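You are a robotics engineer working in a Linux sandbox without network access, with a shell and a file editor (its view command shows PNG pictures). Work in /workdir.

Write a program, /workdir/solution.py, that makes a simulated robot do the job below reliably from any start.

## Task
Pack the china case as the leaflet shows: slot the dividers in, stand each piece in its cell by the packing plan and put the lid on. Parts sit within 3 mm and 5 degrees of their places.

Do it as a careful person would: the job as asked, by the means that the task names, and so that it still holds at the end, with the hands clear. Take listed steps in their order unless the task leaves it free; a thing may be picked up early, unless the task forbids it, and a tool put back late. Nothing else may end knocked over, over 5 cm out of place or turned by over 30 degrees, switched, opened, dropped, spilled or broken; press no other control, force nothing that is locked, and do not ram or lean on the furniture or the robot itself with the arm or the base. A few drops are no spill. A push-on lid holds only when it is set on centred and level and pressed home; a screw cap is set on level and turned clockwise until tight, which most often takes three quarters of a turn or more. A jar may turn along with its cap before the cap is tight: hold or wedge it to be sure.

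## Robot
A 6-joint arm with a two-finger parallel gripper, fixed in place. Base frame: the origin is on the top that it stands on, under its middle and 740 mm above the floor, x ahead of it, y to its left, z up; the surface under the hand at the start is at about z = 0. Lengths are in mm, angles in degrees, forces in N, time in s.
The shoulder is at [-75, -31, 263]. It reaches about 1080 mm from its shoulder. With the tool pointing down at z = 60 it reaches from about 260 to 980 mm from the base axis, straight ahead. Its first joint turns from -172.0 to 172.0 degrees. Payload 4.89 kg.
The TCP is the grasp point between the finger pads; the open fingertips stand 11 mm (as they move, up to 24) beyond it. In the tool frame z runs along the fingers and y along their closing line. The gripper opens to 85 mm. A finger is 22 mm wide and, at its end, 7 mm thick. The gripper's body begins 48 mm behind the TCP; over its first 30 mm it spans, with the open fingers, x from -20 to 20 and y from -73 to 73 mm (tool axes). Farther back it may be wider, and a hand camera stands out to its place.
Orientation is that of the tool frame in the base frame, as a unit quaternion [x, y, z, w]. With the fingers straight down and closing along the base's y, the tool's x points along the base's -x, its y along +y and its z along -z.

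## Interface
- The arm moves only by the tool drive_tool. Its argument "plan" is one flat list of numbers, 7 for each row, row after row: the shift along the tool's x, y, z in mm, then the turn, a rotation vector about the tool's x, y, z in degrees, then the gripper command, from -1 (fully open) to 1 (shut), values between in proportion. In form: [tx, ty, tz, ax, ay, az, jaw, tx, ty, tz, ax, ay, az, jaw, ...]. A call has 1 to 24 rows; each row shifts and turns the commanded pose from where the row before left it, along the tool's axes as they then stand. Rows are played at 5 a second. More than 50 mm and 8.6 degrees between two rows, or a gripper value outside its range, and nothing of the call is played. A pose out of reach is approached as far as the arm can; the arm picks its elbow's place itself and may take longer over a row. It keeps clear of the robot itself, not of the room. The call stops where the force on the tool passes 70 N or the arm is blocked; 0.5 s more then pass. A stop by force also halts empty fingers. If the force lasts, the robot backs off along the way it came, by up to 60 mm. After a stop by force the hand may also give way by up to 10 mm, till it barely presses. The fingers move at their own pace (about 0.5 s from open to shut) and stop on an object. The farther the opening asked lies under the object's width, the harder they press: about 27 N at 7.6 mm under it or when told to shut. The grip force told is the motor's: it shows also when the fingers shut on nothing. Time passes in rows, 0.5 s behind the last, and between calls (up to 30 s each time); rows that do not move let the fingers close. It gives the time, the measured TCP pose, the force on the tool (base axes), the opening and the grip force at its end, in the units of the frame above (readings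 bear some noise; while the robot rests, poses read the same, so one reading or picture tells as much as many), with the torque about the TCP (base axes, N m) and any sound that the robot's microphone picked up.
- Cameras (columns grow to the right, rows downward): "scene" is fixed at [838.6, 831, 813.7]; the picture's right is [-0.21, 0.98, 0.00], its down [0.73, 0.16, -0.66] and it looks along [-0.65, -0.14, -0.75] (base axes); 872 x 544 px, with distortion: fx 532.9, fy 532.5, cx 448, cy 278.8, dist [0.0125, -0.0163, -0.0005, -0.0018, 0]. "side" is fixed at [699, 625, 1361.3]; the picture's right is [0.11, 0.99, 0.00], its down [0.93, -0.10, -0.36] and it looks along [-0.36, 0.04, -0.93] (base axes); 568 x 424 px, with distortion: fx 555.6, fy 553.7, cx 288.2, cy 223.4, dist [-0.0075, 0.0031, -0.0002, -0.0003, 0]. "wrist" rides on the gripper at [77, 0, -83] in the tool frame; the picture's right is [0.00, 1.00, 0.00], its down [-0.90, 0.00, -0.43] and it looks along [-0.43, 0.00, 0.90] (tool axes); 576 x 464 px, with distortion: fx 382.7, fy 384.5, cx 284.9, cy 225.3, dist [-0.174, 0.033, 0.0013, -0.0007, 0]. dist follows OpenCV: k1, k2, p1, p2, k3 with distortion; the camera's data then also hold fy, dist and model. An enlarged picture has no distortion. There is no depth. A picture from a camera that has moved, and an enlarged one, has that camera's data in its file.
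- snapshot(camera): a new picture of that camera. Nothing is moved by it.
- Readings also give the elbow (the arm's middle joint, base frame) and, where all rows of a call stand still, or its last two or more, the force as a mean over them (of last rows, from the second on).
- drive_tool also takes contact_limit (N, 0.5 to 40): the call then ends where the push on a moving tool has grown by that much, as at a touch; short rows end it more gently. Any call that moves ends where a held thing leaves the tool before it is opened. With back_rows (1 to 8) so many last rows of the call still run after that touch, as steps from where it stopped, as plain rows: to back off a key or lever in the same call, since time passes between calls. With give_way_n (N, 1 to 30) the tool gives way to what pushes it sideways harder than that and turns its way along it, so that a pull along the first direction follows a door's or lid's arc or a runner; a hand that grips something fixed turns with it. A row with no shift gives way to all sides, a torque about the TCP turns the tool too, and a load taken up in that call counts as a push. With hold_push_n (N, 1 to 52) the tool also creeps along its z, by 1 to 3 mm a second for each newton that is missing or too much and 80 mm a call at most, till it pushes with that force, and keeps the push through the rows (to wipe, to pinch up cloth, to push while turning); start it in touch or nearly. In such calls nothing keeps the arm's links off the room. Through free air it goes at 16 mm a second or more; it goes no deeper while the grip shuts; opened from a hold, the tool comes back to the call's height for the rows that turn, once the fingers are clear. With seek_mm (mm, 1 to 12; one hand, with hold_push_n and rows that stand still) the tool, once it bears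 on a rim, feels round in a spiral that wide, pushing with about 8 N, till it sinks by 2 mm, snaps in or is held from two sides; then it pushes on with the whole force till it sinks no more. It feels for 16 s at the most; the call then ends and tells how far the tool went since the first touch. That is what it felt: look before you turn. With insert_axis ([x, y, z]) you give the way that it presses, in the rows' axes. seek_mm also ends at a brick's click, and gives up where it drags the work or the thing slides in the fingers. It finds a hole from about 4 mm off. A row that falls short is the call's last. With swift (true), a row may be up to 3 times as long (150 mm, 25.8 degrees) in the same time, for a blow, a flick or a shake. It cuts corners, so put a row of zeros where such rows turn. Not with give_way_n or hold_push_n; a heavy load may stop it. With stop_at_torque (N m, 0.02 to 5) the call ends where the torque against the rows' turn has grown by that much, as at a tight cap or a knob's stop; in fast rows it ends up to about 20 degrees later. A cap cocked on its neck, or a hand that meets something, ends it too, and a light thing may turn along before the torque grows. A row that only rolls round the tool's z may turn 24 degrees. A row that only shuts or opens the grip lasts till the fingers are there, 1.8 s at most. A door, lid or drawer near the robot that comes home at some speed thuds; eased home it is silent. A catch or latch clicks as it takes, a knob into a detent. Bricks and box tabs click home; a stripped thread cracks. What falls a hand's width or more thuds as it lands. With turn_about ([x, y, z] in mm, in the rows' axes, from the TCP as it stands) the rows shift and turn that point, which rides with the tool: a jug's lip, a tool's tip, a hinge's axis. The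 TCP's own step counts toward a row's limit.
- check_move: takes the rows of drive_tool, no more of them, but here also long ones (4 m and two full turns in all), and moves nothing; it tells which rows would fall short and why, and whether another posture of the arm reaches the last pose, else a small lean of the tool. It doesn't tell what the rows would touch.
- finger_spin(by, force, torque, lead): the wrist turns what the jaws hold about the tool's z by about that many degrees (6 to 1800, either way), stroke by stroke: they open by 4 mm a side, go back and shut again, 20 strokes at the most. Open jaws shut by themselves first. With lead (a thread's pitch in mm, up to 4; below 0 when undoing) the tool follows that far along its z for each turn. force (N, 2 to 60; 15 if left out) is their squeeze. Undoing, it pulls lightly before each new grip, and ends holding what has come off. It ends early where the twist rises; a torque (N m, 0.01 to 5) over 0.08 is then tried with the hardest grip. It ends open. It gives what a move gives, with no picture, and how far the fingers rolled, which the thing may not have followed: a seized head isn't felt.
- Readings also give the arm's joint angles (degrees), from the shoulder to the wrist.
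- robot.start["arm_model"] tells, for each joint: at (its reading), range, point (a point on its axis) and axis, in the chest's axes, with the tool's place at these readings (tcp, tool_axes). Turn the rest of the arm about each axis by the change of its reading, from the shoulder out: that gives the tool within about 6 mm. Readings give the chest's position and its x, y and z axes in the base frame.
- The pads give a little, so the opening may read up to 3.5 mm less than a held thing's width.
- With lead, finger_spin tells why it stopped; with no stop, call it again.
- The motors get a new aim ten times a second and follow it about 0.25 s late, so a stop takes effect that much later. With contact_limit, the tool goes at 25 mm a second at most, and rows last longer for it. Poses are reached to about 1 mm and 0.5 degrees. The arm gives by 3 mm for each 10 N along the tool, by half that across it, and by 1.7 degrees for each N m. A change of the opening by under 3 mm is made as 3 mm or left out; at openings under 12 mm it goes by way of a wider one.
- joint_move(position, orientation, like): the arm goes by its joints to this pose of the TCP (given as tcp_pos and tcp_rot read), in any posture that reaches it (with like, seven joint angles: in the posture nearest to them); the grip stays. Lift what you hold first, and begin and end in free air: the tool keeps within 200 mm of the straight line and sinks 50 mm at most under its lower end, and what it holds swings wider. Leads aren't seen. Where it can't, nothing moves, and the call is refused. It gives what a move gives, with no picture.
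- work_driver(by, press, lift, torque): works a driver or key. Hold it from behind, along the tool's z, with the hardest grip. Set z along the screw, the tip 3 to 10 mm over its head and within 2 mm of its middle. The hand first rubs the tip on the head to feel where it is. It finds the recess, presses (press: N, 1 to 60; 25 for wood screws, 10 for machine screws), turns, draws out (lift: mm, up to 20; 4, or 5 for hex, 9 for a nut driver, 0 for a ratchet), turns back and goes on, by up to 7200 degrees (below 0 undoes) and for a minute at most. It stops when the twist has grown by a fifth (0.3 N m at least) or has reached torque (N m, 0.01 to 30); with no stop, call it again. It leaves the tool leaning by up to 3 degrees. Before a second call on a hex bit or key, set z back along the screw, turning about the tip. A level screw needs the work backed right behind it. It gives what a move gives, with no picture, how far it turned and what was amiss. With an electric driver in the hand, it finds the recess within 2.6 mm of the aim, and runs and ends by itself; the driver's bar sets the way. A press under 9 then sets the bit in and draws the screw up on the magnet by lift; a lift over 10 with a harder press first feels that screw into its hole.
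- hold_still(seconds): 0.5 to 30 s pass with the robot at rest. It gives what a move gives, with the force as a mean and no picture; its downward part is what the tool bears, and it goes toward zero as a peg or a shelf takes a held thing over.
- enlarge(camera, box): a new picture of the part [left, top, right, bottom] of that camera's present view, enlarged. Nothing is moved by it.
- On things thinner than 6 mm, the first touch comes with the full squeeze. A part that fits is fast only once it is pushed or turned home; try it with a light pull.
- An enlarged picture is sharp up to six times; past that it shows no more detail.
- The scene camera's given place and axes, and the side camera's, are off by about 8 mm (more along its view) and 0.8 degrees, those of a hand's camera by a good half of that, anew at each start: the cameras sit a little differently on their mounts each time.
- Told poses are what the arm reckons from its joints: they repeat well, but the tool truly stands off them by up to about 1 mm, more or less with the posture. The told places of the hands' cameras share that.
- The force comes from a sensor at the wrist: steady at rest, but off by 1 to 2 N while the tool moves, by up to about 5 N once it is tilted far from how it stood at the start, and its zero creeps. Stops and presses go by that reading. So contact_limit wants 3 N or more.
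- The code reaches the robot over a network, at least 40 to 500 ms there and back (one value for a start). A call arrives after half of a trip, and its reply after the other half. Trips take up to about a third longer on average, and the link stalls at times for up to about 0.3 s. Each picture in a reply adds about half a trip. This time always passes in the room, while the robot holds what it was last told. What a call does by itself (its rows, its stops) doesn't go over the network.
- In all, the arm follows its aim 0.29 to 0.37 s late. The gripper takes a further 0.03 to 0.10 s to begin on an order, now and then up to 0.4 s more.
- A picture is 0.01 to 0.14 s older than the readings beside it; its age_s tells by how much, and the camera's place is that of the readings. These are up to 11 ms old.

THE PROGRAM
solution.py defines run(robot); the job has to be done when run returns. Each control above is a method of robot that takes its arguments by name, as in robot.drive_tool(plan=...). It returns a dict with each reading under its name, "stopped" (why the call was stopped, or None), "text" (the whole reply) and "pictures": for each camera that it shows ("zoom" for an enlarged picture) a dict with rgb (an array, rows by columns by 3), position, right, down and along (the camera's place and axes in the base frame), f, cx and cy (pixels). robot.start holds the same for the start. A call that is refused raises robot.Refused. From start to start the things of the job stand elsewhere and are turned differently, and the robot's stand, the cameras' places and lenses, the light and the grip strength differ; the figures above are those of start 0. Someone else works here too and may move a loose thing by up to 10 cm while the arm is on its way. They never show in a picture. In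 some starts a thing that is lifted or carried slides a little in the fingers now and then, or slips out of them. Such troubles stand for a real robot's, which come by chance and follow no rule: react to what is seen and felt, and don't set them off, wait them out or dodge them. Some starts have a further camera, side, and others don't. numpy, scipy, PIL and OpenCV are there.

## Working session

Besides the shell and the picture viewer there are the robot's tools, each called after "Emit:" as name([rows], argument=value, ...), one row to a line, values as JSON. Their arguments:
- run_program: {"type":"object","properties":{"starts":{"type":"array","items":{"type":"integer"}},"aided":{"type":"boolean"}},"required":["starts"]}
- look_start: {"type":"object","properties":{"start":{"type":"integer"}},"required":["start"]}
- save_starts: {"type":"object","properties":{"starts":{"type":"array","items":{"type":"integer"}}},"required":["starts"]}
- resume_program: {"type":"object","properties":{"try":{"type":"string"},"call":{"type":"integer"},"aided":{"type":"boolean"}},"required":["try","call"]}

Start 0 reads:
clock: 0.0
tcp_pos: [-180.7, 459.0, 284.5]
tcp_rot: [0.002, 1.0, 0.0, -0.001]
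ft_force: [0.0, 0.0, 0.0]
ft_torque: [0.0, 0.0, 0.0]
opening: 85.1
grip_force: 0.0
joint angles: [102.7, 5.7, 0.0, 108.3, 114.0, 90.0, 102.8]
elbow: [44.0, 40.1, 685.9]
chest position: [0.0, 0.1, 263.0]
chest axes: [[1.0, 0.0, 0.0], [0.0, 1.0, 0.0], [0.0, 0.0, 1.0]]
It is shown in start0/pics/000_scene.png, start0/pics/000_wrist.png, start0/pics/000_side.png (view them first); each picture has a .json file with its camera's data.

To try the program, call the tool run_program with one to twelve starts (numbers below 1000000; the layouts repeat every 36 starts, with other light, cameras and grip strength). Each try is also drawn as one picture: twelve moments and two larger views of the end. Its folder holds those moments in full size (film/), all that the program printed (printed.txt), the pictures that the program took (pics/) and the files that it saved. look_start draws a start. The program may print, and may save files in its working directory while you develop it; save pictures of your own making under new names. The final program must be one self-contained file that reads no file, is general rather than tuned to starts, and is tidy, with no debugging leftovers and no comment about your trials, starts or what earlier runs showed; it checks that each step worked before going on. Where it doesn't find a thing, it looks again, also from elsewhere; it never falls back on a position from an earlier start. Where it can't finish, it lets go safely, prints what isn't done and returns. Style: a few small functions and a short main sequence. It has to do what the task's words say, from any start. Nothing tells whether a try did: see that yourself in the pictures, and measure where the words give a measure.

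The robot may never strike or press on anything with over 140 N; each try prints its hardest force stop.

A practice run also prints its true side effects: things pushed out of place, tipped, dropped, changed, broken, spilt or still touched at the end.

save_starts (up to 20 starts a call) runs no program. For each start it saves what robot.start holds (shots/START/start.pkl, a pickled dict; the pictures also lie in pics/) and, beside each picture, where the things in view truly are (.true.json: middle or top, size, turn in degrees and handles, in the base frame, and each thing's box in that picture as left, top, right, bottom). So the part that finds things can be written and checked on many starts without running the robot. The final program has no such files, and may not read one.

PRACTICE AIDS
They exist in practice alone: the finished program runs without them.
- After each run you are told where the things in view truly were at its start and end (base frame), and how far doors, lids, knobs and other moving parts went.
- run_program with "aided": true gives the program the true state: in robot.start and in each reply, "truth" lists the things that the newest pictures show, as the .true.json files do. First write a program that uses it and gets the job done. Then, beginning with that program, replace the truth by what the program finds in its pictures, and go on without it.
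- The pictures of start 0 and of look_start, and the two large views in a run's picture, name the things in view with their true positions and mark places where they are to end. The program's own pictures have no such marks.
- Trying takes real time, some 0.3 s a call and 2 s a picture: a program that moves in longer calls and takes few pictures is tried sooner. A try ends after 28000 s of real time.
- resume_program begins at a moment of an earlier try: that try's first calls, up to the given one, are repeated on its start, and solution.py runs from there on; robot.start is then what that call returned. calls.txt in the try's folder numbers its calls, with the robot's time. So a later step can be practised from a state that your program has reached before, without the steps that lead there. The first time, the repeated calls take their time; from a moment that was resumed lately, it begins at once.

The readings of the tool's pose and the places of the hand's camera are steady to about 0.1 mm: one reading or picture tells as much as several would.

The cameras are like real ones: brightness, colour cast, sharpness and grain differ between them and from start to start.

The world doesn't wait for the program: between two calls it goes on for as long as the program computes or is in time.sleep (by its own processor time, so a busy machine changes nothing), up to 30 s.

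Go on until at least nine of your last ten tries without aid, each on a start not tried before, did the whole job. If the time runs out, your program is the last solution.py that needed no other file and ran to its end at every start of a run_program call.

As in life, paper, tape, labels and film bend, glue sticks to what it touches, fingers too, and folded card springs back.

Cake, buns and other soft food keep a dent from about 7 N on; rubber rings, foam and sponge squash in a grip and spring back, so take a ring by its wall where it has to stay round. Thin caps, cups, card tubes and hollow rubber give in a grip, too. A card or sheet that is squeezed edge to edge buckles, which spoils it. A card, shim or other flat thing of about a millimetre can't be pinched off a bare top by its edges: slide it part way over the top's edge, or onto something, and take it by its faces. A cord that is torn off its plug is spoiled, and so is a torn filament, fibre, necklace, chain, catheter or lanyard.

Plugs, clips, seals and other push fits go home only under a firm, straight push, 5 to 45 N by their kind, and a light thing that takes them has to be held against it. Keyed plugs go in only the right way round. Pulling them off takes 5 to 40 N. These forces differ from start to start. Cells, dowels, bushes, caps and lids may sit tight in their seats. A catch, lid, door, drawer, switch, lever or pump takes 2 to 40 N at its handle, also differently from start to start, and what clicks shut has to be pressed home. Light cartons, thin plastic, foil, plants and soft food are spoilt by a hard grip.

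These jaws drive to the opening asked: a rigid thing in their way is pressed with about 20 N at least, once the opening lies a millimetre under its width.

```bash
cd /workdir; ls -laR . | head -50; cat start0/pics/*.json; nproc; python3 -c "import cv2, scipy, numpy; print(cv2.__version__, scipy.__version__, numpy.__version__)"
```

```text
.:
total 16
drwxr-xr-x  4 agent agent 4096 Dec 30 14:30 .
drwxr-xr-x 22 root  root  4096 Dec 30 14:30 ..
drwxr-xr-x  2 agent agent 4096 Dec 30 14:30 pics
drwxr-xr-x  3 agent agent 4096 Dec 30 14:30 start0

./pics:
total 8
drwxr-xr-x 2 agent agent 4096 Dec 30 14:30 .
drwxr-xr-x 4 agent agent 4096 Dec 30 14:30 ..

./start0:
total 12
drwxr-xr-x 3 agent agent 4096 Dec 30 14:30 .
drwxr-xr-x 4 agent agent 4096 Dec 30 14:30 ..
drwxr-xr-x 2 agent agent 4096 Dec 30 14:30 pics

./start0/pics:
total 1392
drwxr-xr-x 2 agent agent   4096 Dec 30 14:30 .
drwxr-xr-x 3 agent agent   4096 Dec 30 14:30 ..
-rw-r--r-- 1 agent agent    275 Jan  1  1970 000_scene.json
-rw-r--r-- 1 agent agent 623237 Jan  1  1970 000_scene.png
-rw-r--r-- 1 agent agent    275 Jan  1  1970 000_side.json
-rw-r--r-- 1 agent agent 402019 Jan  1  1970 000_side.png
-rw-r--r-- 1 agent agent    270 Jan  1  1970 000_wrist.json
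-rw-r--r-- 1 agent agent 371523 Jan  1  1970 000_wrist.png
{"position": [838.6, 831.0, 813.7], "right": [-0.2078, 0.9782, 0.0], "down": [0.7323, 0.1556, -0.6629], "along": [-0.6484, -0.1378, -0.7487], "f": 532.9, "cx": 448.0, "cy": 278.8, "fy": 532.5, "dist": [0.0125, -0.0163, -0.0005, -0.0018, 0], "model": "radial", "age_s": 0.015}{"position": [699.0, 625.0, 1361.3], "right": [0.1113, 0.9938, 0.0], "down": [0.9268, -0.1038, -0.3609], "along": [-0.3587, 0.0402, -0.9326], "f": 555.6, "cx": 288.2, "cy": 223.4, "fy": 553.7, "dist": [-0.0075, 0.0031, -0.0002, -0.0003, 0], "model": "radial", "age_s": 0.032}{"position": [-256.9, 459.3, 367.8], "right": [0.0031, 1.0, 0.0019], "down": [0.9033, -0.0036, 0.4291], "along": [0.4291, 0.0004, -0.9033], "f": 382.7, "cx": 284.9, "cy": 225.3, "fy": 384.5, "dist": [-0.174, 0.033, 0.0013, -0.0007, 0], "model": "radial", "age_s": 0.036}2
4.12.0 1.16.1 2.3.5
```

View /workdir/start0/pics/000_scene.png

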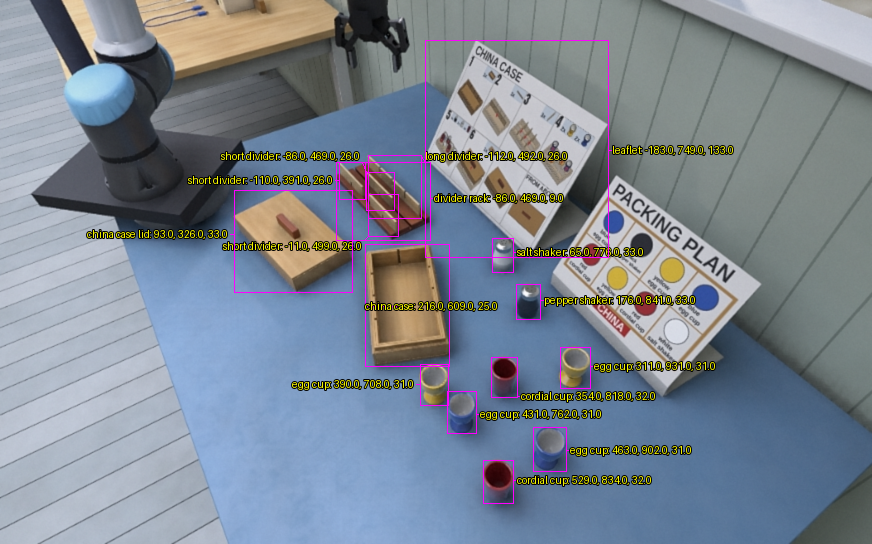

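View /workdir/start0/pics/000_wrist.png

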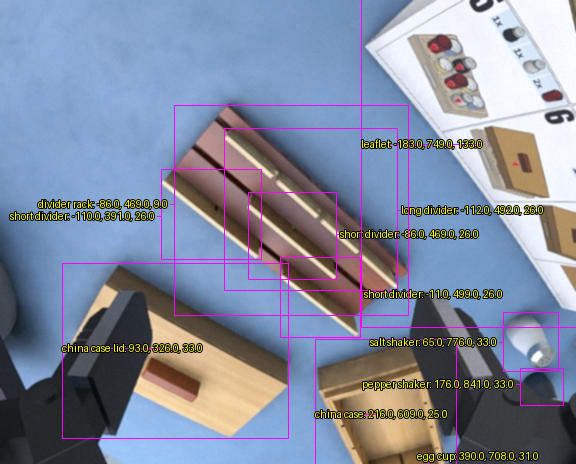

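View /workdir/start0/pics/000_side.png

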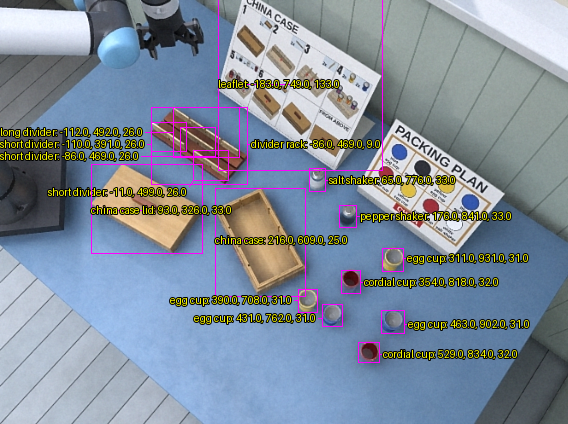

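Emit:
save_starts(starts=[0,1,2,3,4,5,6,7,8,9,10,11,12,13,14,15,16,17,18,19])

```text
shots/0: start.pkl, pics/000_scene.true.json, pics/000_wrist.true.json, pics/000_side.true.json
shots/1: start.pkl, pics/000_scene.true.json, pics/000_wrist.true.json, pics/000_side.true.json
shots/2: start.pkl, pics/000_scene.true.json, pics/000_wrist.true.json, pics/000_side.true.json
shots/3: start.pkl, pics/000_scene.true.json, pics/000_wrist.true.json, pics/000_side.true.json
shots/4: start.pkl, pics/000_scene.true.json, pics/000_wrist.true.json, pics/000_side.true.json
shots/5: start.pkl, pics/000_scene.true.json, pics/000_wrist.true.json, pics/000_side.true.json
shots/6: start.pkl, pics/000_scene.true.json, pics/000_wrist.true.json, pics/000_side.true.json
shots/7: start.pkl, pics/000_scene.true.json, pics/000_wrist.true.json, pics/000_side.true.json
shots/8: start.pkl, pics/000_scene.true.json, pics/000_wrist.true.json, pics/000_side.true.json
shots/9: start.pkl, pics/000_scene.true.json, pics/000_wrist.true.json, pics/000_side.true.json
shots/10: start.pkl, pics/000_scene.true.json, pics/000_wrist.true.json, pics/000_side.true.json
shots/11: start.pkl, pics/000_scene.true.json, pics/000_wrist.true.json, pics/000_side.true.json
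shots/12: start.pkl, pics/000_scene.true.json, pics/000_wrist.true.json, pics/000_side.true.json
shots/13: start.pkl, pics/000_scene.true.json, pics/000_wrist.true.json, pics/000_side.true.json
shots/14: start.pkl, pics/000_scene.true.json, pics/000_wrist.true.json, pics/000_side.true.json
shots/15: start.pkl, pics/000_scene.true.json, pics/000_wrist.true.json, pics/000_side.true.json
shots/16: start.pkl, pics/000_scene.true.json, pics/000_wrist.true.json, pics/000_side.true.json
shots/17: start.pkl, pics/000_scene.true.json, pics/000_wrist.true.json, pics/000_side.true.json
shots/18: start.pkl, pics/000_scene.true.json, pics/000_wrist.true.json, pics/000_side.true.json
shots/19: start.pkl, pics/000_scene.true.json, pics/000_wrist.true.json, pics/000_side.true.json
```

```bash
cd /workdir; ls -R shots/0; cat shots/0/pics/000_scene.true.json; echo; python3 -c "
import pickle
d=pickle.load(open('shots/0/start.pkl','rb'))
for k,v in d.items():
    if k!='pictures': print(k, v)
for k,v in d['pictures'].items():
    print(k,{a:(b if a!='rgb' else b.shape) for a,b in v.items()})
"
```

```text
shots/0:
pics
start.pkl

shots/0/pics:
000_scene.json
000_scene.png
000_scene.true.json
000_side.json
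000_side.png
000_side.true.json
000_wrist.json
000_wrist.png
000_wrist.true.json
{"time_s": 0.0, "things": [{"name": "china case", "centre": [216.0, 609.0, 25.0], "size": [246.0, 134.0, 50.0], "yaw": 21.0, "tilt": 0, "foot_top_z": [0.0, 50.0], "box": [365, 244, 449, 366]}, {"name": "long divider", "centre": [-112.0, 492.0, 26.0], "size": [226.0, 4.0, 42.0], "yaw": 47.0, "tilt": 0, "foot_top_z": [5.0, 47.0], "box": [368, 155, 421, 218]}, {"name": "short divider", "centre": [-110.0, 391.0, 26.0], "size": [114.0, 4.0, 42.0], "yaw": 47.0, "tilt": 0, "foot_top_z": [5.0, 47.0], "box": [339, 162, 365, 199]}, {"name": "short divider", "centre": [-11.0, 499.0, 26.0], "size": [114.0, 4.0, 42.0], "yaw": 47.0, "tilt": 0, "foot_top_z": [5.0, 47.0], "box": [368, 194, 398, 236]}, {"name": "short divider", "centre": [-86.0, 469.0, 26.0], "size": [114.0, 4.0, 42.0], "yaw": 47.0, "tilt": 0, "foot_top_z": [5.0, 47.0], "box": [366, 172, 394, 210]}, {"name": "egg cup", "centre": [431.0, 762.0, 31.0], "size": [45.0, 43.0, 62.0], "yaw": -52.0, "tilt": 0, "foot_top_z": [0.0, 62.0], "box": [447, 391, 476, 433]}, {"name": "egg cup", "centre": [463.0, 902.0, 31.0], "size": [45.0, 43.0, 62.0], "yaw": -154.0, "tilt": 0, "foot_top_z": [0.0, 62.0], "box": [533, 427, 566, 471]}, {"name": "egg cup", "centre": [390.0, 708.0, 31.0], "size": [45.0, 43.0, 62.0], "yaw": 134.0, "tilt": 0, "foot_top_z": [0.0, 62.0], "box": [420, 364, 448, 405]}, {"name": "egg cup", "centre": [311.0, 931.0, 31.0], "size": [45.0, 43.0, 62.0], "yaw": -59.0, "tilt": 0, "foot_top_z": [0.0, 62.0], "box": [560, 347, 590, 388]}, {"name": "cordial cup", "centre": [354.0, 818.0, 32.0], "size": [43.0, 41.0, 64.0], "yaw": -110.0, "tilt": 0, "foot_top_z": [0.0, 64.0], "box": [491, 357, 517, 397]}, {"name": "cordial cup", "centre": [529.0,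 834.0, 32.0], "size": [43.0, 41.0, 64.0], "yaw": -7.0, "tilt": 0, "foot_top_z": [0.0, 64.0], "box": [483, 460, 513, 503]}, {"name": "salt shaker", "centre": [65.0, 776.0, 33.0], "size": [43.0, 43.0, 66.0], "yaw": -26.0, "tilt": 0, "foot_top_z": [0.0, 66.0], "box": [492, 238, 513, 272]}, {"name": "pepper shaker", "centre": [176.0, 841.0, 33.0], "size": [43.0, 43.0, 66.0], "yaw": 147.0, "tilt": 0, "foot_top_z": [0.0, 66.0], "box": [516, 284, 540, 319]}, {"name": "china case lid", "centre": [93.0, 326.0, 33.0], "size": [246.0, 134.0, 66.0], "yaw": 53.0, "tilt": 0, "foot_top_z": [0.0, 66.0], "box": [234, 190, 352, 292]}, {"name": "divider rack", "centre": [-86.0, 469.0, 9.0], "size": [260.0, 100.0, 17.0], "yaw": 47.0, "tilt": 0, "foot_top_z": [0.0, 17.0], "box": [336, 162, 430, 240]}, {"name": "leaflet", "centre": [-183.0, 749.0, 133.0], "size": [420.0, 193.0, 265.0], "yaw": 45.0, "tilt": 0, "foot_top_z": [0.0, 265.0], "box": [425, 40, 608, 257]}]}
stopped None
text clock: 0.0
tcp_pos: [-180.7, 459.0, 284.5]
tcp_rot: [0.002, 1.0, 0.0, -0.001]
ft_force: [0.0, 0.0, 0.0]
ft_torque: [0.0, 0.0, 0.0]
opening: 85.1
grip_force: 0.0
joint angles: [102.7, 5.7, 0.0, 108.3, 114.0, 90.0, 102.8]
elbow: [44.0, 40.1, 685.9]
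chest position: [0.0, 0.1, 263.0]
chest axes: [[1.0, 0.0, 0.0], [0.0, 1.0, 0.0], [0.0, 0.0, 1.0]]
clock 0.0
tcp_pos [-180.7, 459.0, 284.5]
tcp_rot [0.002, 1.0, 0.0, -0.001]
ft_force [0.0, 0.0, 0.0]
ft_torque [0.0, 0.0, 0.0]
opening 85.1
grip_force 0.0
joint angles [102.7, 5.7, 0.0, 108.3, 114.0, 90.0, 102.8]
elbow [44.0, 40.1, 685.9]
chest position [0.0, 0.1, 263.0]
chest axes [[1.0, 0.0, 0.0], [0.0, 1.0, 0.0], [0.0, 0.0, 1.0]]
arm_model {'at': [102.67, 5.69, 0.0, 108.29, 114.04, 89.96, 102.83], 'range': [[-170.0, 170.0], [-95.0, 112.0], [0.0, 0.0], [2.0, 164.0], [-66.0, 273.0], [-170.0, 170.0], [-175.0, 175.0]], 'point': [[60.0, 0.0, 0.0], [-74.6, -30.3, 0.0], [-74.6, -30.3, 0.0], [43.9, 39.6, 422.9], [-34.6, 389.0, 263.6], [-158.5, 361.2, 263.6], [-180.6, 458.8, 163.7]], 'axis': [[0.0, 0.0, 1.0], [-0.9757, -0.2193, 0.0], [0.0, 0.0, 0.0], [-0.9757, -0.2193, 0.0], [0.9757, 0.2193, 0.0], [0.2193, -0.9757, -0.001], [-0.0009, 0.0008, -1.0]], 'slides': [False, False, False, False, False, False, False], 'tcp': [-180.7, 458.9, 21.6], 'tool_axes': [[-1.0, 0.0028, 0.0009], [0.0028, 1.0, 0.0008], [-0.0009, 0.0008, -1.0]]}
scene {'position': array([838.6, 831. , 813.7]), 'right': array([-0.2078,  0.9782,  0.    ]), 'down': array([ 0.7323,  0.1556, -0.6629]), 'along': array([-0.6484, -0.1378, -0.7487]), 'f': 532.9, 'cx': 448.0, 'cy': 278.8, 'fy': 532.5, 'dist': array([ 0.0125, -0.0163, -0.0005, -0.0018,  0.    ]), 'model': 'radial', 'age_s': 0.015, 'rgb': (544, 872, 3)}
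wrist {'position': array([-256.9,  459.3,  367.8]), 'right': array([0.0031, 1.    , 0.0019]), 'down': array([ 0.9033, -0.0036,  0.4291]), 'along': array([ 4.291e-01,  4.000e-04, -9.033e-01]), 'f': 382.7, 'cx': 284.9, 'cy': 225.3, 'fy': 384.5, 'dist': array([-0.174 ,  0.033 ,  0.0013, -0.0007,  0.    ]), 'model': 'radial', 'age_s': 0.036, 'rgb': (464, 576, 3)}
side {'position': array([ 699. ,  625. , 1361.3]), 'right': array([0.1113, 0.9938, 0.    ]), 'down': array([ 0.9268, -0.1038, -0.3609]), 'along': array([-0.3587,  0.0402, -0.9326]), 'f': 555.6, 'cx': 288.2, 'cy': 223.4, 'fy': 553.7, 'dist': array([-0.0075,  0.0031, -0.0002, -0.0003,  0.    ]), 'model': 'radial', 'age_s': 0.032, 'rgb': (424, 568, 3)}
```

Emit:
save_starts(starts=[20,21,22,23,24,25])

```text
shots/20: start.pkl, pics/000_scene.true.json, pics/000_wrist.true.json, pics/000_side.true.json
shots/21: start.pkl, pics/000_scene.true.json, pics/000_wrist.true.json, pics/000_side.true.json
shots/22: start.pkl, pics/000_scene.true.json, pics/000_wrist.true.json, pics/000_side.true.json
shots/23: start.pkl, pics/000_scene.true.json, pics/000_wrist.true.json, pics/000_side.true.json
shots/24: start.pkl, pics/000_scene.true.json, pics/000_wrist.true.json, pics/000_side.true.json
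shots/25: start.pkl, pics/000_scene.true.json, pics/000_wrist.true.json, pics/000_side.true.json
```

```bash
cd /workdir; mkdir -p v; python3 -c "
import pickle, numpy as np, cv2, json
ims=[]
for s in range(20):
    d=pickle.load(open(f'shots/{s}/start.pkl','rb'))
    print(s,d['tcp_pos'],d['tcp_rot'],d['joint angles'],{k:(v['rgb'].shape[:2],np.round(v['position']).tolist(),v['f']) for k,v in d['pictures'].items()})
    ims.append(cv2.resize(d['pictures']['scene']['rgb'],(654,408)))
for j in range(2):
    rows=[np.hstack(ims[j*9+i*3:j*9+i*3+3]) for i in range(3)]
    cv2.imwrite(f'v/m{j}.jpg',np.vstack(rows)[...,::-1])
"
```

```text
0 [-180.7, 459.0, 284.5] [0.002, 1.0, 0.0, -0.001] [102.7, 5.7, 0.0, 108.3, 114.0, 90.0, 102.8] {'scene': ((544, 872), [839.0, 831.0, 814.0], 532.9), 'wrist': ((464, 576), [-257.0, 459.0, 368.0], 382.7), 'side': ((424, 568), [699.0, 625.0, 1361.0], 555.6)}
1 [241.7, -448.1, 349.2] [0.0, 1.0, 0.0, 0.0] [-84.0, -2.1, 0.0, 106.3, 104.3, 90.0, -84.0] {'scene': ((544, 872), [580.0, -1086.0, 761.0], 735.5), 'wrist': ((464, 576), [164.0, -448.0, 432.0], 382.7), 'side': ((424, 568), [464.0, -423.0, 1193.0], 361.1)}
2 [578.2, -244.9, 285.3] [0.0, 1.0, 0.0, 0.0] [-38.8, 12.9, 0.0, 99.5, 112.5, 90.0, -38.8] {'scene': ((544, 872), [679.0, -1057.0, 734.0], 735.5), 'wrist': ((464, 576), [501.0, -245.0, 368.0], 382.7), 'side': ((424, 568), [1004.0, -144.0, 1367.0], 591.7)}
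3 [458.3, -117.8, 281.1] [0.0, 1.0, 0.0, 0.0] [-35.3, -8.8, 0.0, 122.9, 114.1, 90.0, -35.4] {'scene': ((544, 872), [693.0, -1124.0, 713.0], 638.5), 'wrist': ((464, 576), [382.0, -118.0, 364.0], 382.7), 'side': ((424, 568), [559.0, -536.0, 1168.0], 384.5)}
4 [512.2, -223.1, 249.7] [0.0, 1.0, -0.001, 0.0] [-41.6, 6.1, 0.0, 113.5, 119.7, 90.0, -41.6] {'scene': ((544, 872), [-82.0, -999.0, 962.0], 539.6), 'wrist': ((464, 576), [436.0, -222.0, 330.0], 382.7), 'side': ((424, 568), [228.0, -890.0, 1475.0], 589.0)}
5 [477.4, 64.7, 331.4] [0.001, 1.0, 0.0, 0.0] [-9.7, -10.4, 0.0, 116.3, 106.0, 90.0, -9.6] {'scene': ((544, 872), [633.0, -813.0, 935.0], 669.1), 'wrist': ((464, 576), [401.0, 64.0, 415.0], 382.7), 'side': ((424, 568), [774.0, -171.0, 1128.0], 437.3)}
6 [622.6, -69.4, 293.7] [0.0, 1.0, 0.0, 0.0] [-20.7, 11.7, 0.0, 99.8, 111.5, 90.0, -20.7] {'scene': ((544, 872), [579.0, -1029.0, 862.0], 678.1), 'wrist': ((464, 576), [546.0, -69.0, 377.0], 382.7), 'side': ((424, 568), [986.0, -235.0, 1478.0], 562.5)}
7 [438.3, -263.0, 290.6] [0.0, 1.0, 0.0, 0.0] [-51.7, -2.6, 0.0, 115.8, 113.3, 90.0, -51.7] {'scene': ((544, 872), [700.0, -933.0, 775.0], 727.0), 'wrist': ((464, 576), [362.0, -263.0, 374.0], 382.7), 'side': ((424, 568), [319.0, -310.0, 1128.0], 521.4)}
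8 [558.6, -206.7, 357.7] [0.0, 1.0, -0.001, 0.001] [-36.9, 5.4, 0.0, 97.4, 102.9, 90.0, -36.9] {'scene': ((544, 872), [895.0, -904.0, 797.0], 529.3), 'wrist': ((464, 576), [482.0, -207.0, 440.0], 382.7), 'side': ((424, 568), [975.0, -261.0, 1082.0], 458.8)}
9 [528.0, -296.0, 338.7] [-0.001, 1.0, -0.001, 0.0] [-46.3, 8.0, 0.0, 97.3, 105.3, 90.0, -46.4] {'scene': ((544, 872), [932.0, -898.0, 691.0], 663.4), 'wrist': ((464, 576), [451.0, -296.0, 422.0], 382.7), 'side': ((424, 568), [613.0, -678.0, 1380.0], 591.7)}
10 [531.6, 249.7, 322.4] [0.0, 1.0, 0.0, 0.0] [13.4, 5.9, 0.0, 102.1, 108.0, 90.0, 13.4] {'scene': ((544, 872), [776.0, -842.0, 912.0], 623.0), 'wrist': ((464, 576), [454.0, 250.0, 405.0], 382.7), 'side': ((424, 568), [192.0, -320.0, 1466.0], 591.7)}
11 [435.4, -29.9, 264.5] [-0.001, 1.0, 0.0, -0.001] [-25.4, -13.8, 0.0, 129.3, 115.5, 90.1, -25.4] {'scene': ((544, 872), [525.0, -953.0, 875.0], 674.8), 'wrist': ((464, 576), [359.0, -30.0, 348.0], 382.7), 'side': ((424, 568), [457.0, -430.0, 1178.0], 341.4)}
12 [445.2, -16.6, 302.2] [0.0, 1.0, -0.001, 0.0] [-22.8, -14.8, 0.0, 124.2, 109.4, 90.1, -22.8] {'scene': ((544, 872), [1015.0, -909.0, 756.0], 607.0), 'wrist': ((464, 576), [368.0, -16.0, 385.0], 382.7), 'side': ((424, 568), [643.0, -768.0, 1386.0], 569.6)}
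13 [351.7, -492.7, 248.9] [0.0, 1.0, -0.001, 0.0] [-72.9, 14.9, 0.0, 102.8, 117.9, 90.0, -72.9] {'scene': ((544, 872), [585.0, -1033.0, 826.0], 605.0), 'wrist': ((464, 576), [274.0, -493.0, 332.0], 382.7), 'side': ((424, 568), [267.0, -329.0, 1148.0], 453.2)}
14 [471.9, 55.1, 338.9] [-0.002, 1.0, -0.002, -0.001] [-11.1, -11.6, 0.0, 116.1, 104.5, 90.2, -11.2] {'scene': ((544, 872), [649.0, -972.0, 880.0], 727.5), 'wrist': ((464, 576), [395.0, 55.0, 422.0], 382.7), 'side': ((424, 568), [373.0, -449.0, 1171.0], 477.0)}
15 [312.8, -544.5, 307.5] [0.0, 1.0, 0.001, 0.0] [-78.0, 15.5, 0.0, 92.8, 108.2, 90.0, -78.0] {'scene': ((544, 872), [615.0, -1034.0, 738.0], 735.5), 'wrist': ((464, 576), [236.0, -545.0, 391.0], 382.7), 'side': ((424, 568), [655.0, -299.0, 1148.0], 365.1)}
16 [311.0, -335.4, 278.3] [-0.002, 1.0, -0.001, -0.001] [-71.8, -8.1, 0.0, 122.7, 114.8, 90.1, -72.0] {'scene': ((544, 872), [1066.0, 189.0, 918.0], 583.1), 'wrist': ((464, 576), [234.0, -335.0, 362.0], 382.7), 'side': ((424, 568), [746.0, 148.0, 1444.0], 591.7)}
17 [431.3, -376.1, 258.7] [0.0, 1.0, 0.0, 0.0] [-60.1, 8.7, 0.0, 109.0, 117.7, 90.0, -60.1] {'scene': ((544, 872), [635.0, -1187.0, 1129.0], 735.5), 'wrist': ((464, 576), [355.0, -376.0, 342.0], 382.7), 'side': ((424, 568), [548.0, -519.0, 1129.0], 352.7)}
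18 [492.3, -104.8, 335.7] [0.0, 1.0, 0.0, 0.0] [-31.2, -7.1, 0.0, 113.0, 105.8, 90.0, -31.2] {'scene': ((544, 872), [887.0, -1039.0, 676.0], 649.1), 'wrist': ((464, 576), [416.0, -105.0, 419.0], 382.7), 'side': ((424, 568), [281.0, -579.0, 1069.0], 493.1)}
19 [548.4, -303.3, 326.3] [0.001, 1.0, 0.001, 0.0] [-45.4, 11.4, 0.0, 95.1, 106.4, 89.9, -45.3] {'scene': ((544, 872), [645.0, -985.0, 675.0], 721.0), 'wrist': ((464, 576), [472.0, -304.0, 409.0], 382.7), 'side': ((424, 568), [542.0, -395.0, 1118.0], 436.9)}
```

View /workdir/v/m0.jpg

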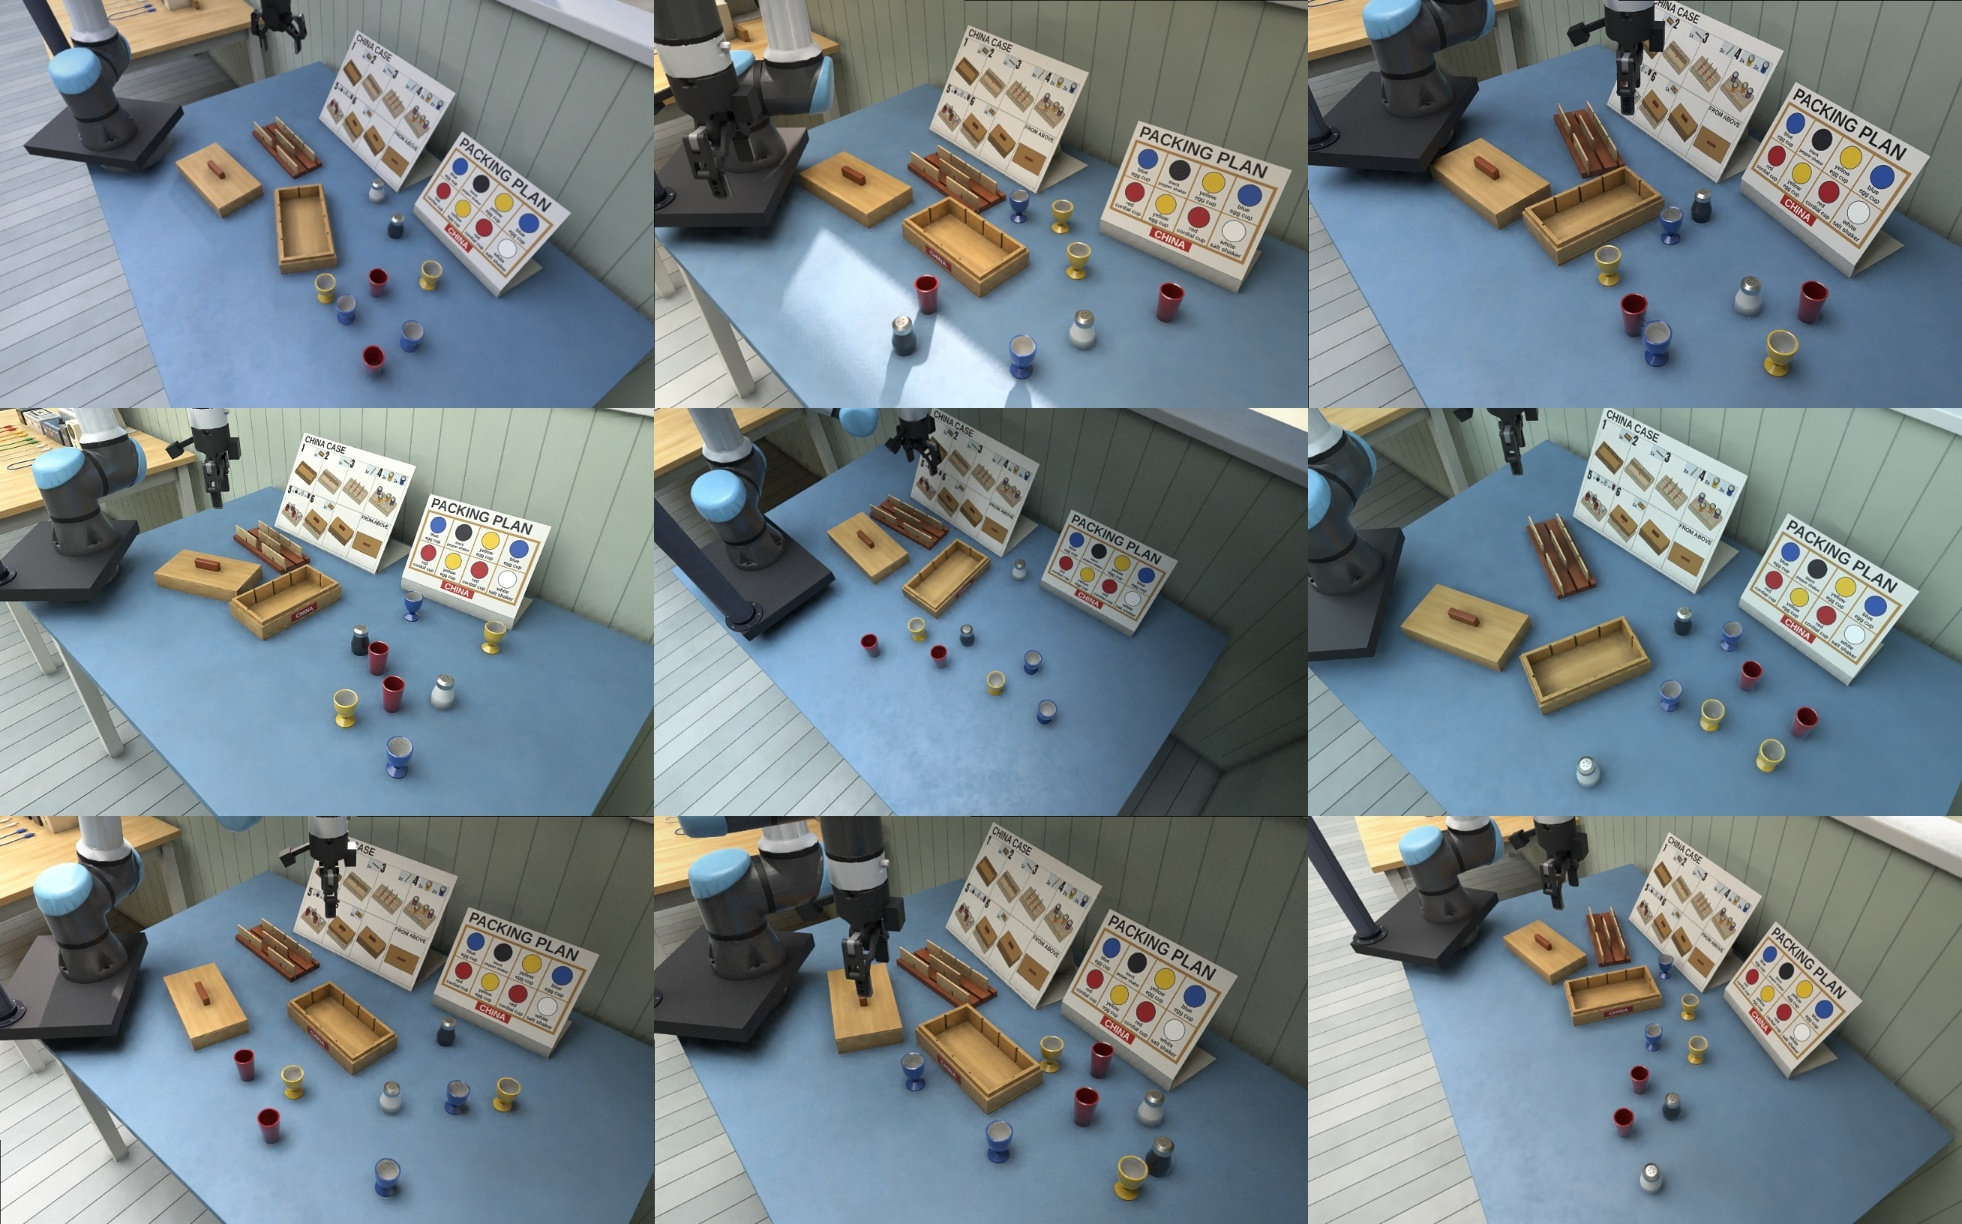

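View /workdir/v/m1.jpg

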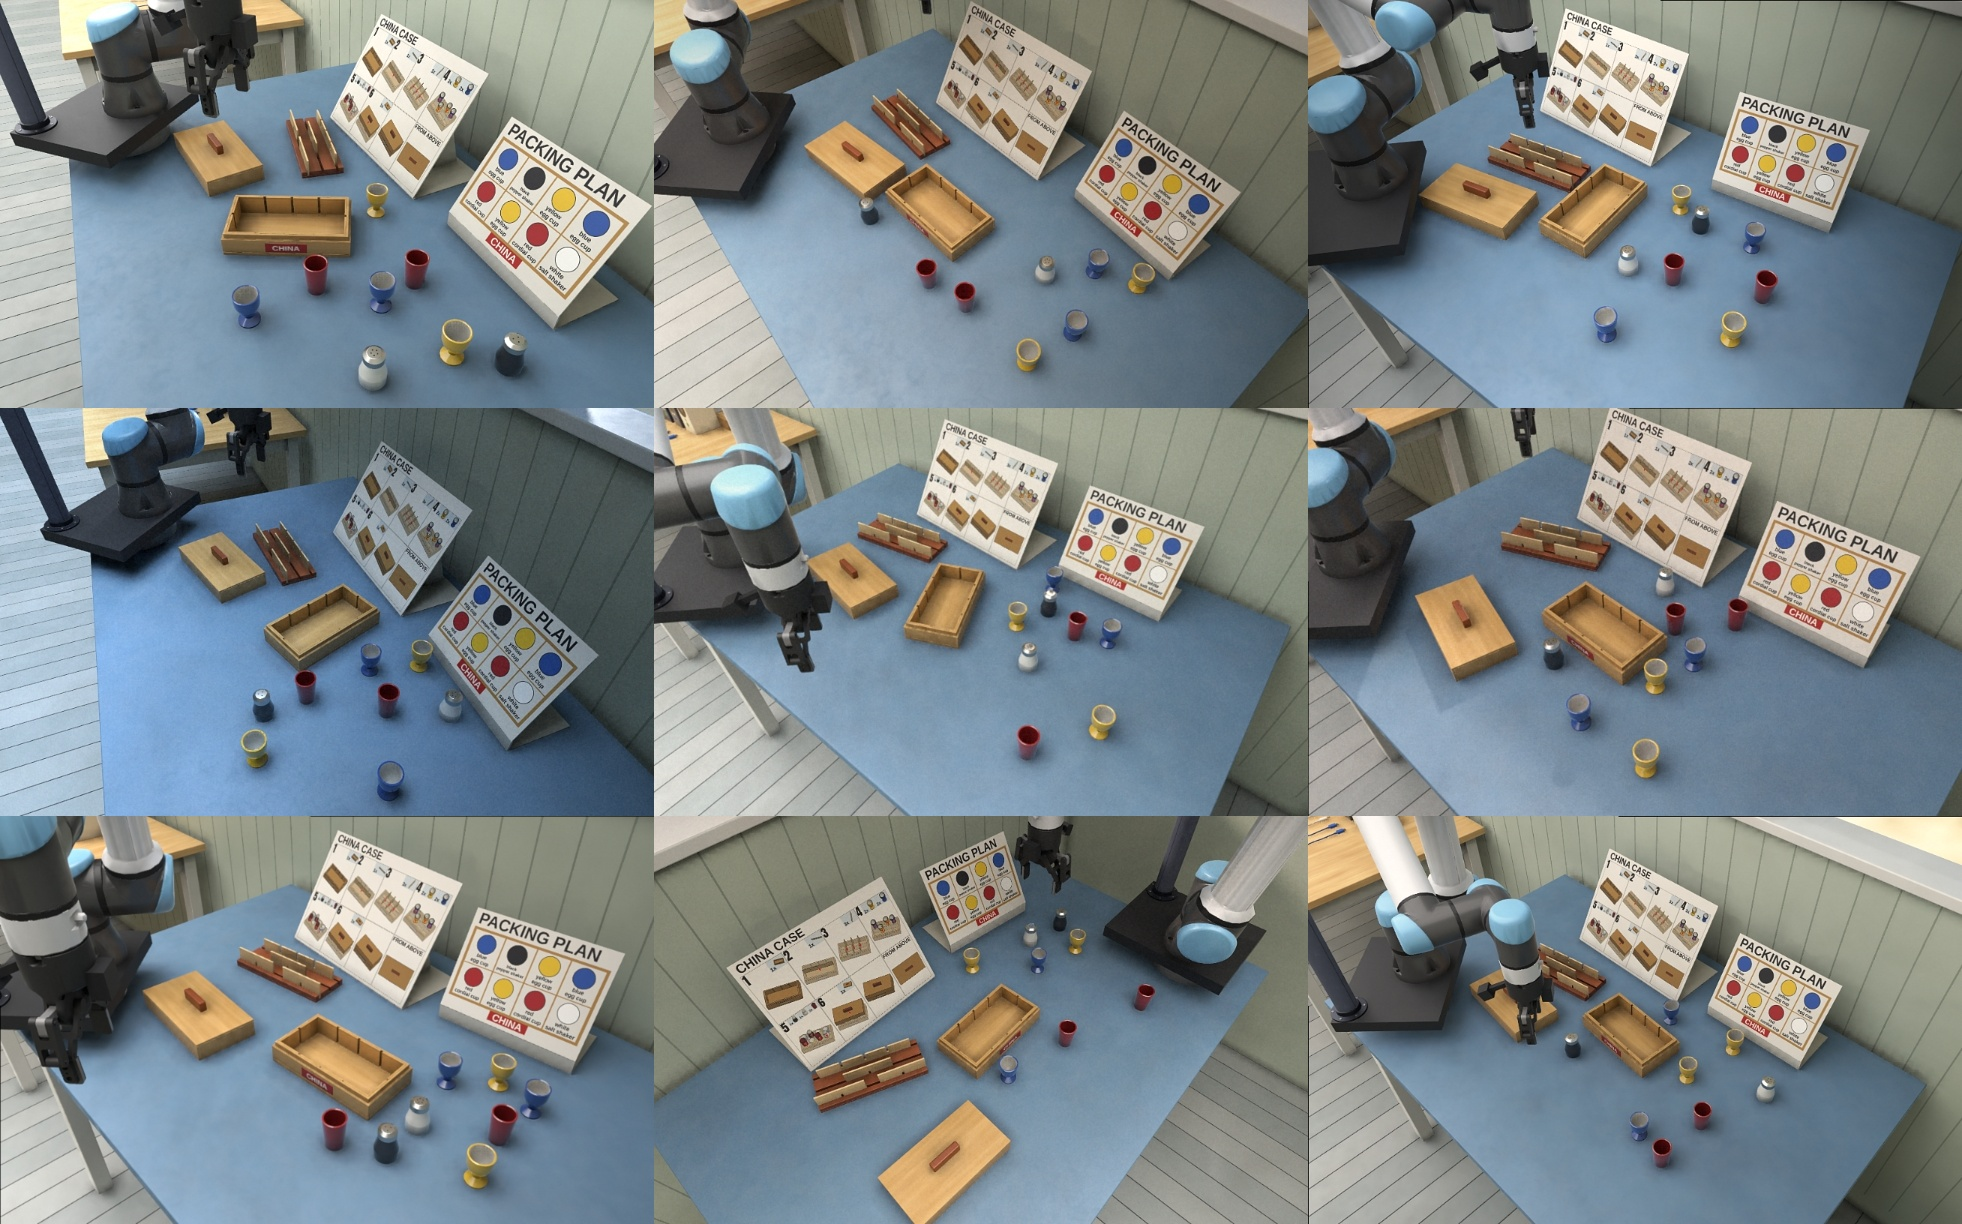

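```bash
cd /workdir; python3 -c "
import json, numpy as np
for s in range(26):
    T={}
    for c in ['scene','wrist','side']:
        try: t=json.load(open(f'shots/{s}/pics/000_{c}.true.json'))['things']
        except Exception as e: continue
        for x in t: T[(x['name'],tuple(x['centre']))]=x
    out=[]
    for (n,c),x in T.items():
        if n in('china case','china case lid','divider rack','leaflet'): out.append(f\"{n[-5:]} {int(c[0])},{int(c[1])} y{int(x['yaw'])}\")
    ps=[c for (n,c) in T if 'cup' in n or 'shaker' in n]
    r=[np.hypot(c[0],c[1]) for c in ps]
    dm=min(np.hypot(a[0]-b[0],a[1]-b[1]) for i,a in enumerate(ps) for b in ps[:i])
    print(s,len(T),' | '.join(out),len(ps),'r',int(min(r)),int(max(r)),'dmin',int(dm))
print(set(n for n,c in T))
"
```

```text
0 16  case 216,609 y21 | e lid 93,326 y53 |  rack -86,469 y47 | aflet -183,749 y45 8 r 778 1013 dmin 67
1 14  case 542,-221 y-48 | e lid 284,-14 y-41 8 r 610 999 dmin 96
2 16  case 503,-250 y-138 | e lid 264,-170 y-38 |  rack 439,20 y-64 | aflet 672,110 y-47 8 r 684 1004 dmin 63
3 15  case 590,-160 y41 | e lid 375,-41 y-21 |  rack 521,122 y-52 8 r 829 1105 dmin 73
4 16  case 390,-418 y3 | e lid 311,-147 y-95 | aflet 663,-271 y-90 |  rack 473,-154 y-83 8 r 447 928 dmin 98
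5 16  case 577,-242 y-160 | e lid 315,-120 y-28 |  rack 519,94 y-71 | aflet 768,159 y-46 8 r 749 1086 dmin 91
6 16  case 641,-166 y-55 | e lid 315,-70 y-66 | aflet 747,179 y-44 |  rack 483,157 y-52 8 r 518 1040 dmin 101
7 14  case 578,-140 y-45 | e lid 308,-17 y-66 8 r 516 974 dmin 74
8 14  case 624,-154 y31 | e lid 368,-21 y-32 8 r 746 1048 dmin 96
9 14  case 568,-203 y19 | e lid 293,-27 y-38 8 r 715 1078 dmin 83
10 16  case 593,-168 y-41 | e lid 349,-24 y-37 | aflet 737,176 y-42 |  rack 459,140 y-46 8 r 469 1102 dmin 96
11 16  case 552,-96 y-134 | e lid 280,-21 y-36 |  rack 422,106 y-37 | aflet 643,273 y-48 8 r 664 953 dmin 75
12 16  case 700,-192 y-117 | e lid 347,-79 y150 |  rack 469,50 y-43 | aflet 774,143 y-44 8 r 821 1093 dmin 92
13 14  case 581,-175 y-112 | e lid 331,-47 y-56 8 r 789 1033 dmin 80
14 16  case 604,-180 y-46 | e lid 306,-146 y-61 |  rack 484,130 y-22 | aflet 751,176 y-44 8 r 559 907 dmin 97
15 14  case 616,-242 y-40 | e lid 301,-84 y-49 8 r 741 1024 dmin 82
16 15  case 585,-261 y-179 | e lid 901,-99 y176 8 r 250 667 dmin 108
17 14  case 639,-198 y-50 | e lid 308,-70 y129 8 r 543 1051 dmin 87
18 16  case 629,-244 y-69 | e lid 307,-142 y-19 |  rack 506,87 y-45 | aflet 716,133 y-47 8 r 670 1059 dmin 89
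19 14  case 647,-148 y-55 | e lid 291,-37 y-63 8 r 671 975 dmin 80
20 14  case 548,-203 y22 | e lid 290,-50 y-60 8 r 747 1004 dmin 83
21 16  case 514,-196 y-34 | e lid 264,-98 y30 | aflet 652,200 y-43 |  rack 482,92 y-53 8 r 629 948 dmin 71
22 14  case 691,165 y-46 | e lid 768,462 y-161 8 r 237 589 dmin 94
23 16  case 548,-309 y107 | e lid 385,-52 y-41 |  rack 541,26 y-48 | aflet 710,106 y-47 8 r 719 1076 dmin 80
24 14  case 589,-172 y-46 | e lid 347,29 y-43 8 r 632 944 dmin 97
25 16  case 617,-220 y-45 | e lid 347,-84 y-51 | aflet 698,100 y-50 |  rack 460,70 y-44 8 r 645 1092 dmin 81
{'china case lid', 'divider rack', 'long divider', 'salt shaker', 'leaflet', 'pepper shaker', 'short divider', 'egg cup', 'cordial cup', 'china case'}
```

```bash
cd /workdir; mkdir -p dev; cat > dev/base.py <<'EOF'
import numpy as np, cv2, pickle
from scipy.spatial.transform import Rotation as Rot

def down(h, tilt=0.0):
    """tool pointing down; camera looks along heading h; tilt>0 swings the fingers toward h"""
    R0 = np.diag([-1.0, 1.0, -1.0])
    return Rot.from_euler('z', h, degrees=True).as_matrix() @ Rot.from_euler('y', -tilt, degrees=True).as_matrix() @ R0

class Arm:
    def __init__(s, robot):
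        s.r = robot; s.last = robot.start; s.jaw = -1.0
    @property
    def p(s): return np.array(s.last['tcp_pos'], float)
    @property
    def R(s): return Rot.from_quat(s.last['tcp_rot']).as_matrix()
    def rows(s, p, R, step=45.0, p0=None, R0=None):
        p0 = s.p if p0 is None else p0; R0 = s.R if R0 is None else R0
        rv = Rot.from_matrix(R0.T @ R).as_rotvec(degrees=True)
        n = int(max(1, np.ceil(np.linalg.norm(p - p0) / step), np.ceil(np.linalg.norm(rv) / 8.0)))
        out = []; Rc = R0
        for i in range(n):
            out.append([*(Rc.T @ (p - p0) / n), *(rv / n), s.jaw])
            Rc = Rc @ Rot.from_rotvec(rv / n, degrees=True).as_matrix()
        return out
    def play(s, rows, **k):
        for i in range(0, len(rows), 24):
            s.last = s.r.drive_tool(plan=[float(v) for r in rows[i:i+24] for v in r], **k)
            if s.last['stopped']: print('STOP', s.last['stopped']); break
        return s.last
    def go(s, p, R=None, step=45.0, **k):
        return s.play(s.rows(np.array(p, float), s.R if R is None else R, step), **k)
    def grip(s, mm):
        s.jaw = float(np.clip(1 - 2 * mm / 85, -1, 1)); return s.play([[0]*6 + [s.jaw]])
EOF
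cat dev/base.py > solution.py; cat >> solution.py <<'EOF'
def view(a, target, h, dist, elev_tilt=-25.4):
    R = down(h, elev_tilt)
    along = R @ np.array([-0.43, 0, 0.903])
    p = np.array(target, float) - along * dist - R @ np.array([77, 0, -83.])
    return p, R
def run(robot):
    a = Arm(robot); S = {}
    print(robot.start.keys())
    r = robot.enlarge(camera='scene', box=[360, 20, 590, 270]); print(r['text']); print(r.keys(), r['pictures'].keys())
    r = robot.enlarge(camera='scene', box=[365, 70, 500, 170])
    r = robot.enlarge(camera='scene', box=[470, 90, 590, 200])
    r = robot.enlarge(camera='scene', box=[365, 130, 500, 240])
    r = robot.enlarge(camera='scene', box=[320, 180, 510, 400])
    r = a.go([450, -221, 300], down(0)); print(r['text'], r['pictures'].keys())
    for t, h, d, tl in [([542,-221,25], -48, 330, -25.4), ([542,-221,25], 42, 280, 0), ([542,-221,25], -48, 280, 0), ([284,-14,25], -41, 330, -25.4), ([470,90,25], -45, 330, -25.4), ([470,90,25], 45, 280, 0)]:
        p, R = view(a, t, h, d, tl)
        a.go([*p[:2], 280], R); r = a.go(p, R)
        print(p, r['tcp_pos'], r['joint angles'], r['pictures'].keys())
        r = robot.enlarge(camera='wrist', box=[96, 77, 480, 387])
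        print({k:(v if k!='rgb' else v.shape) for k,v in r['pictures']['zoom'].items()})
        a.go([*p[:2], 280])
    print(robot.check_move(plan=[0,0,-900,0,0,0,-1]))
EOF
```

```text
(no output)
```

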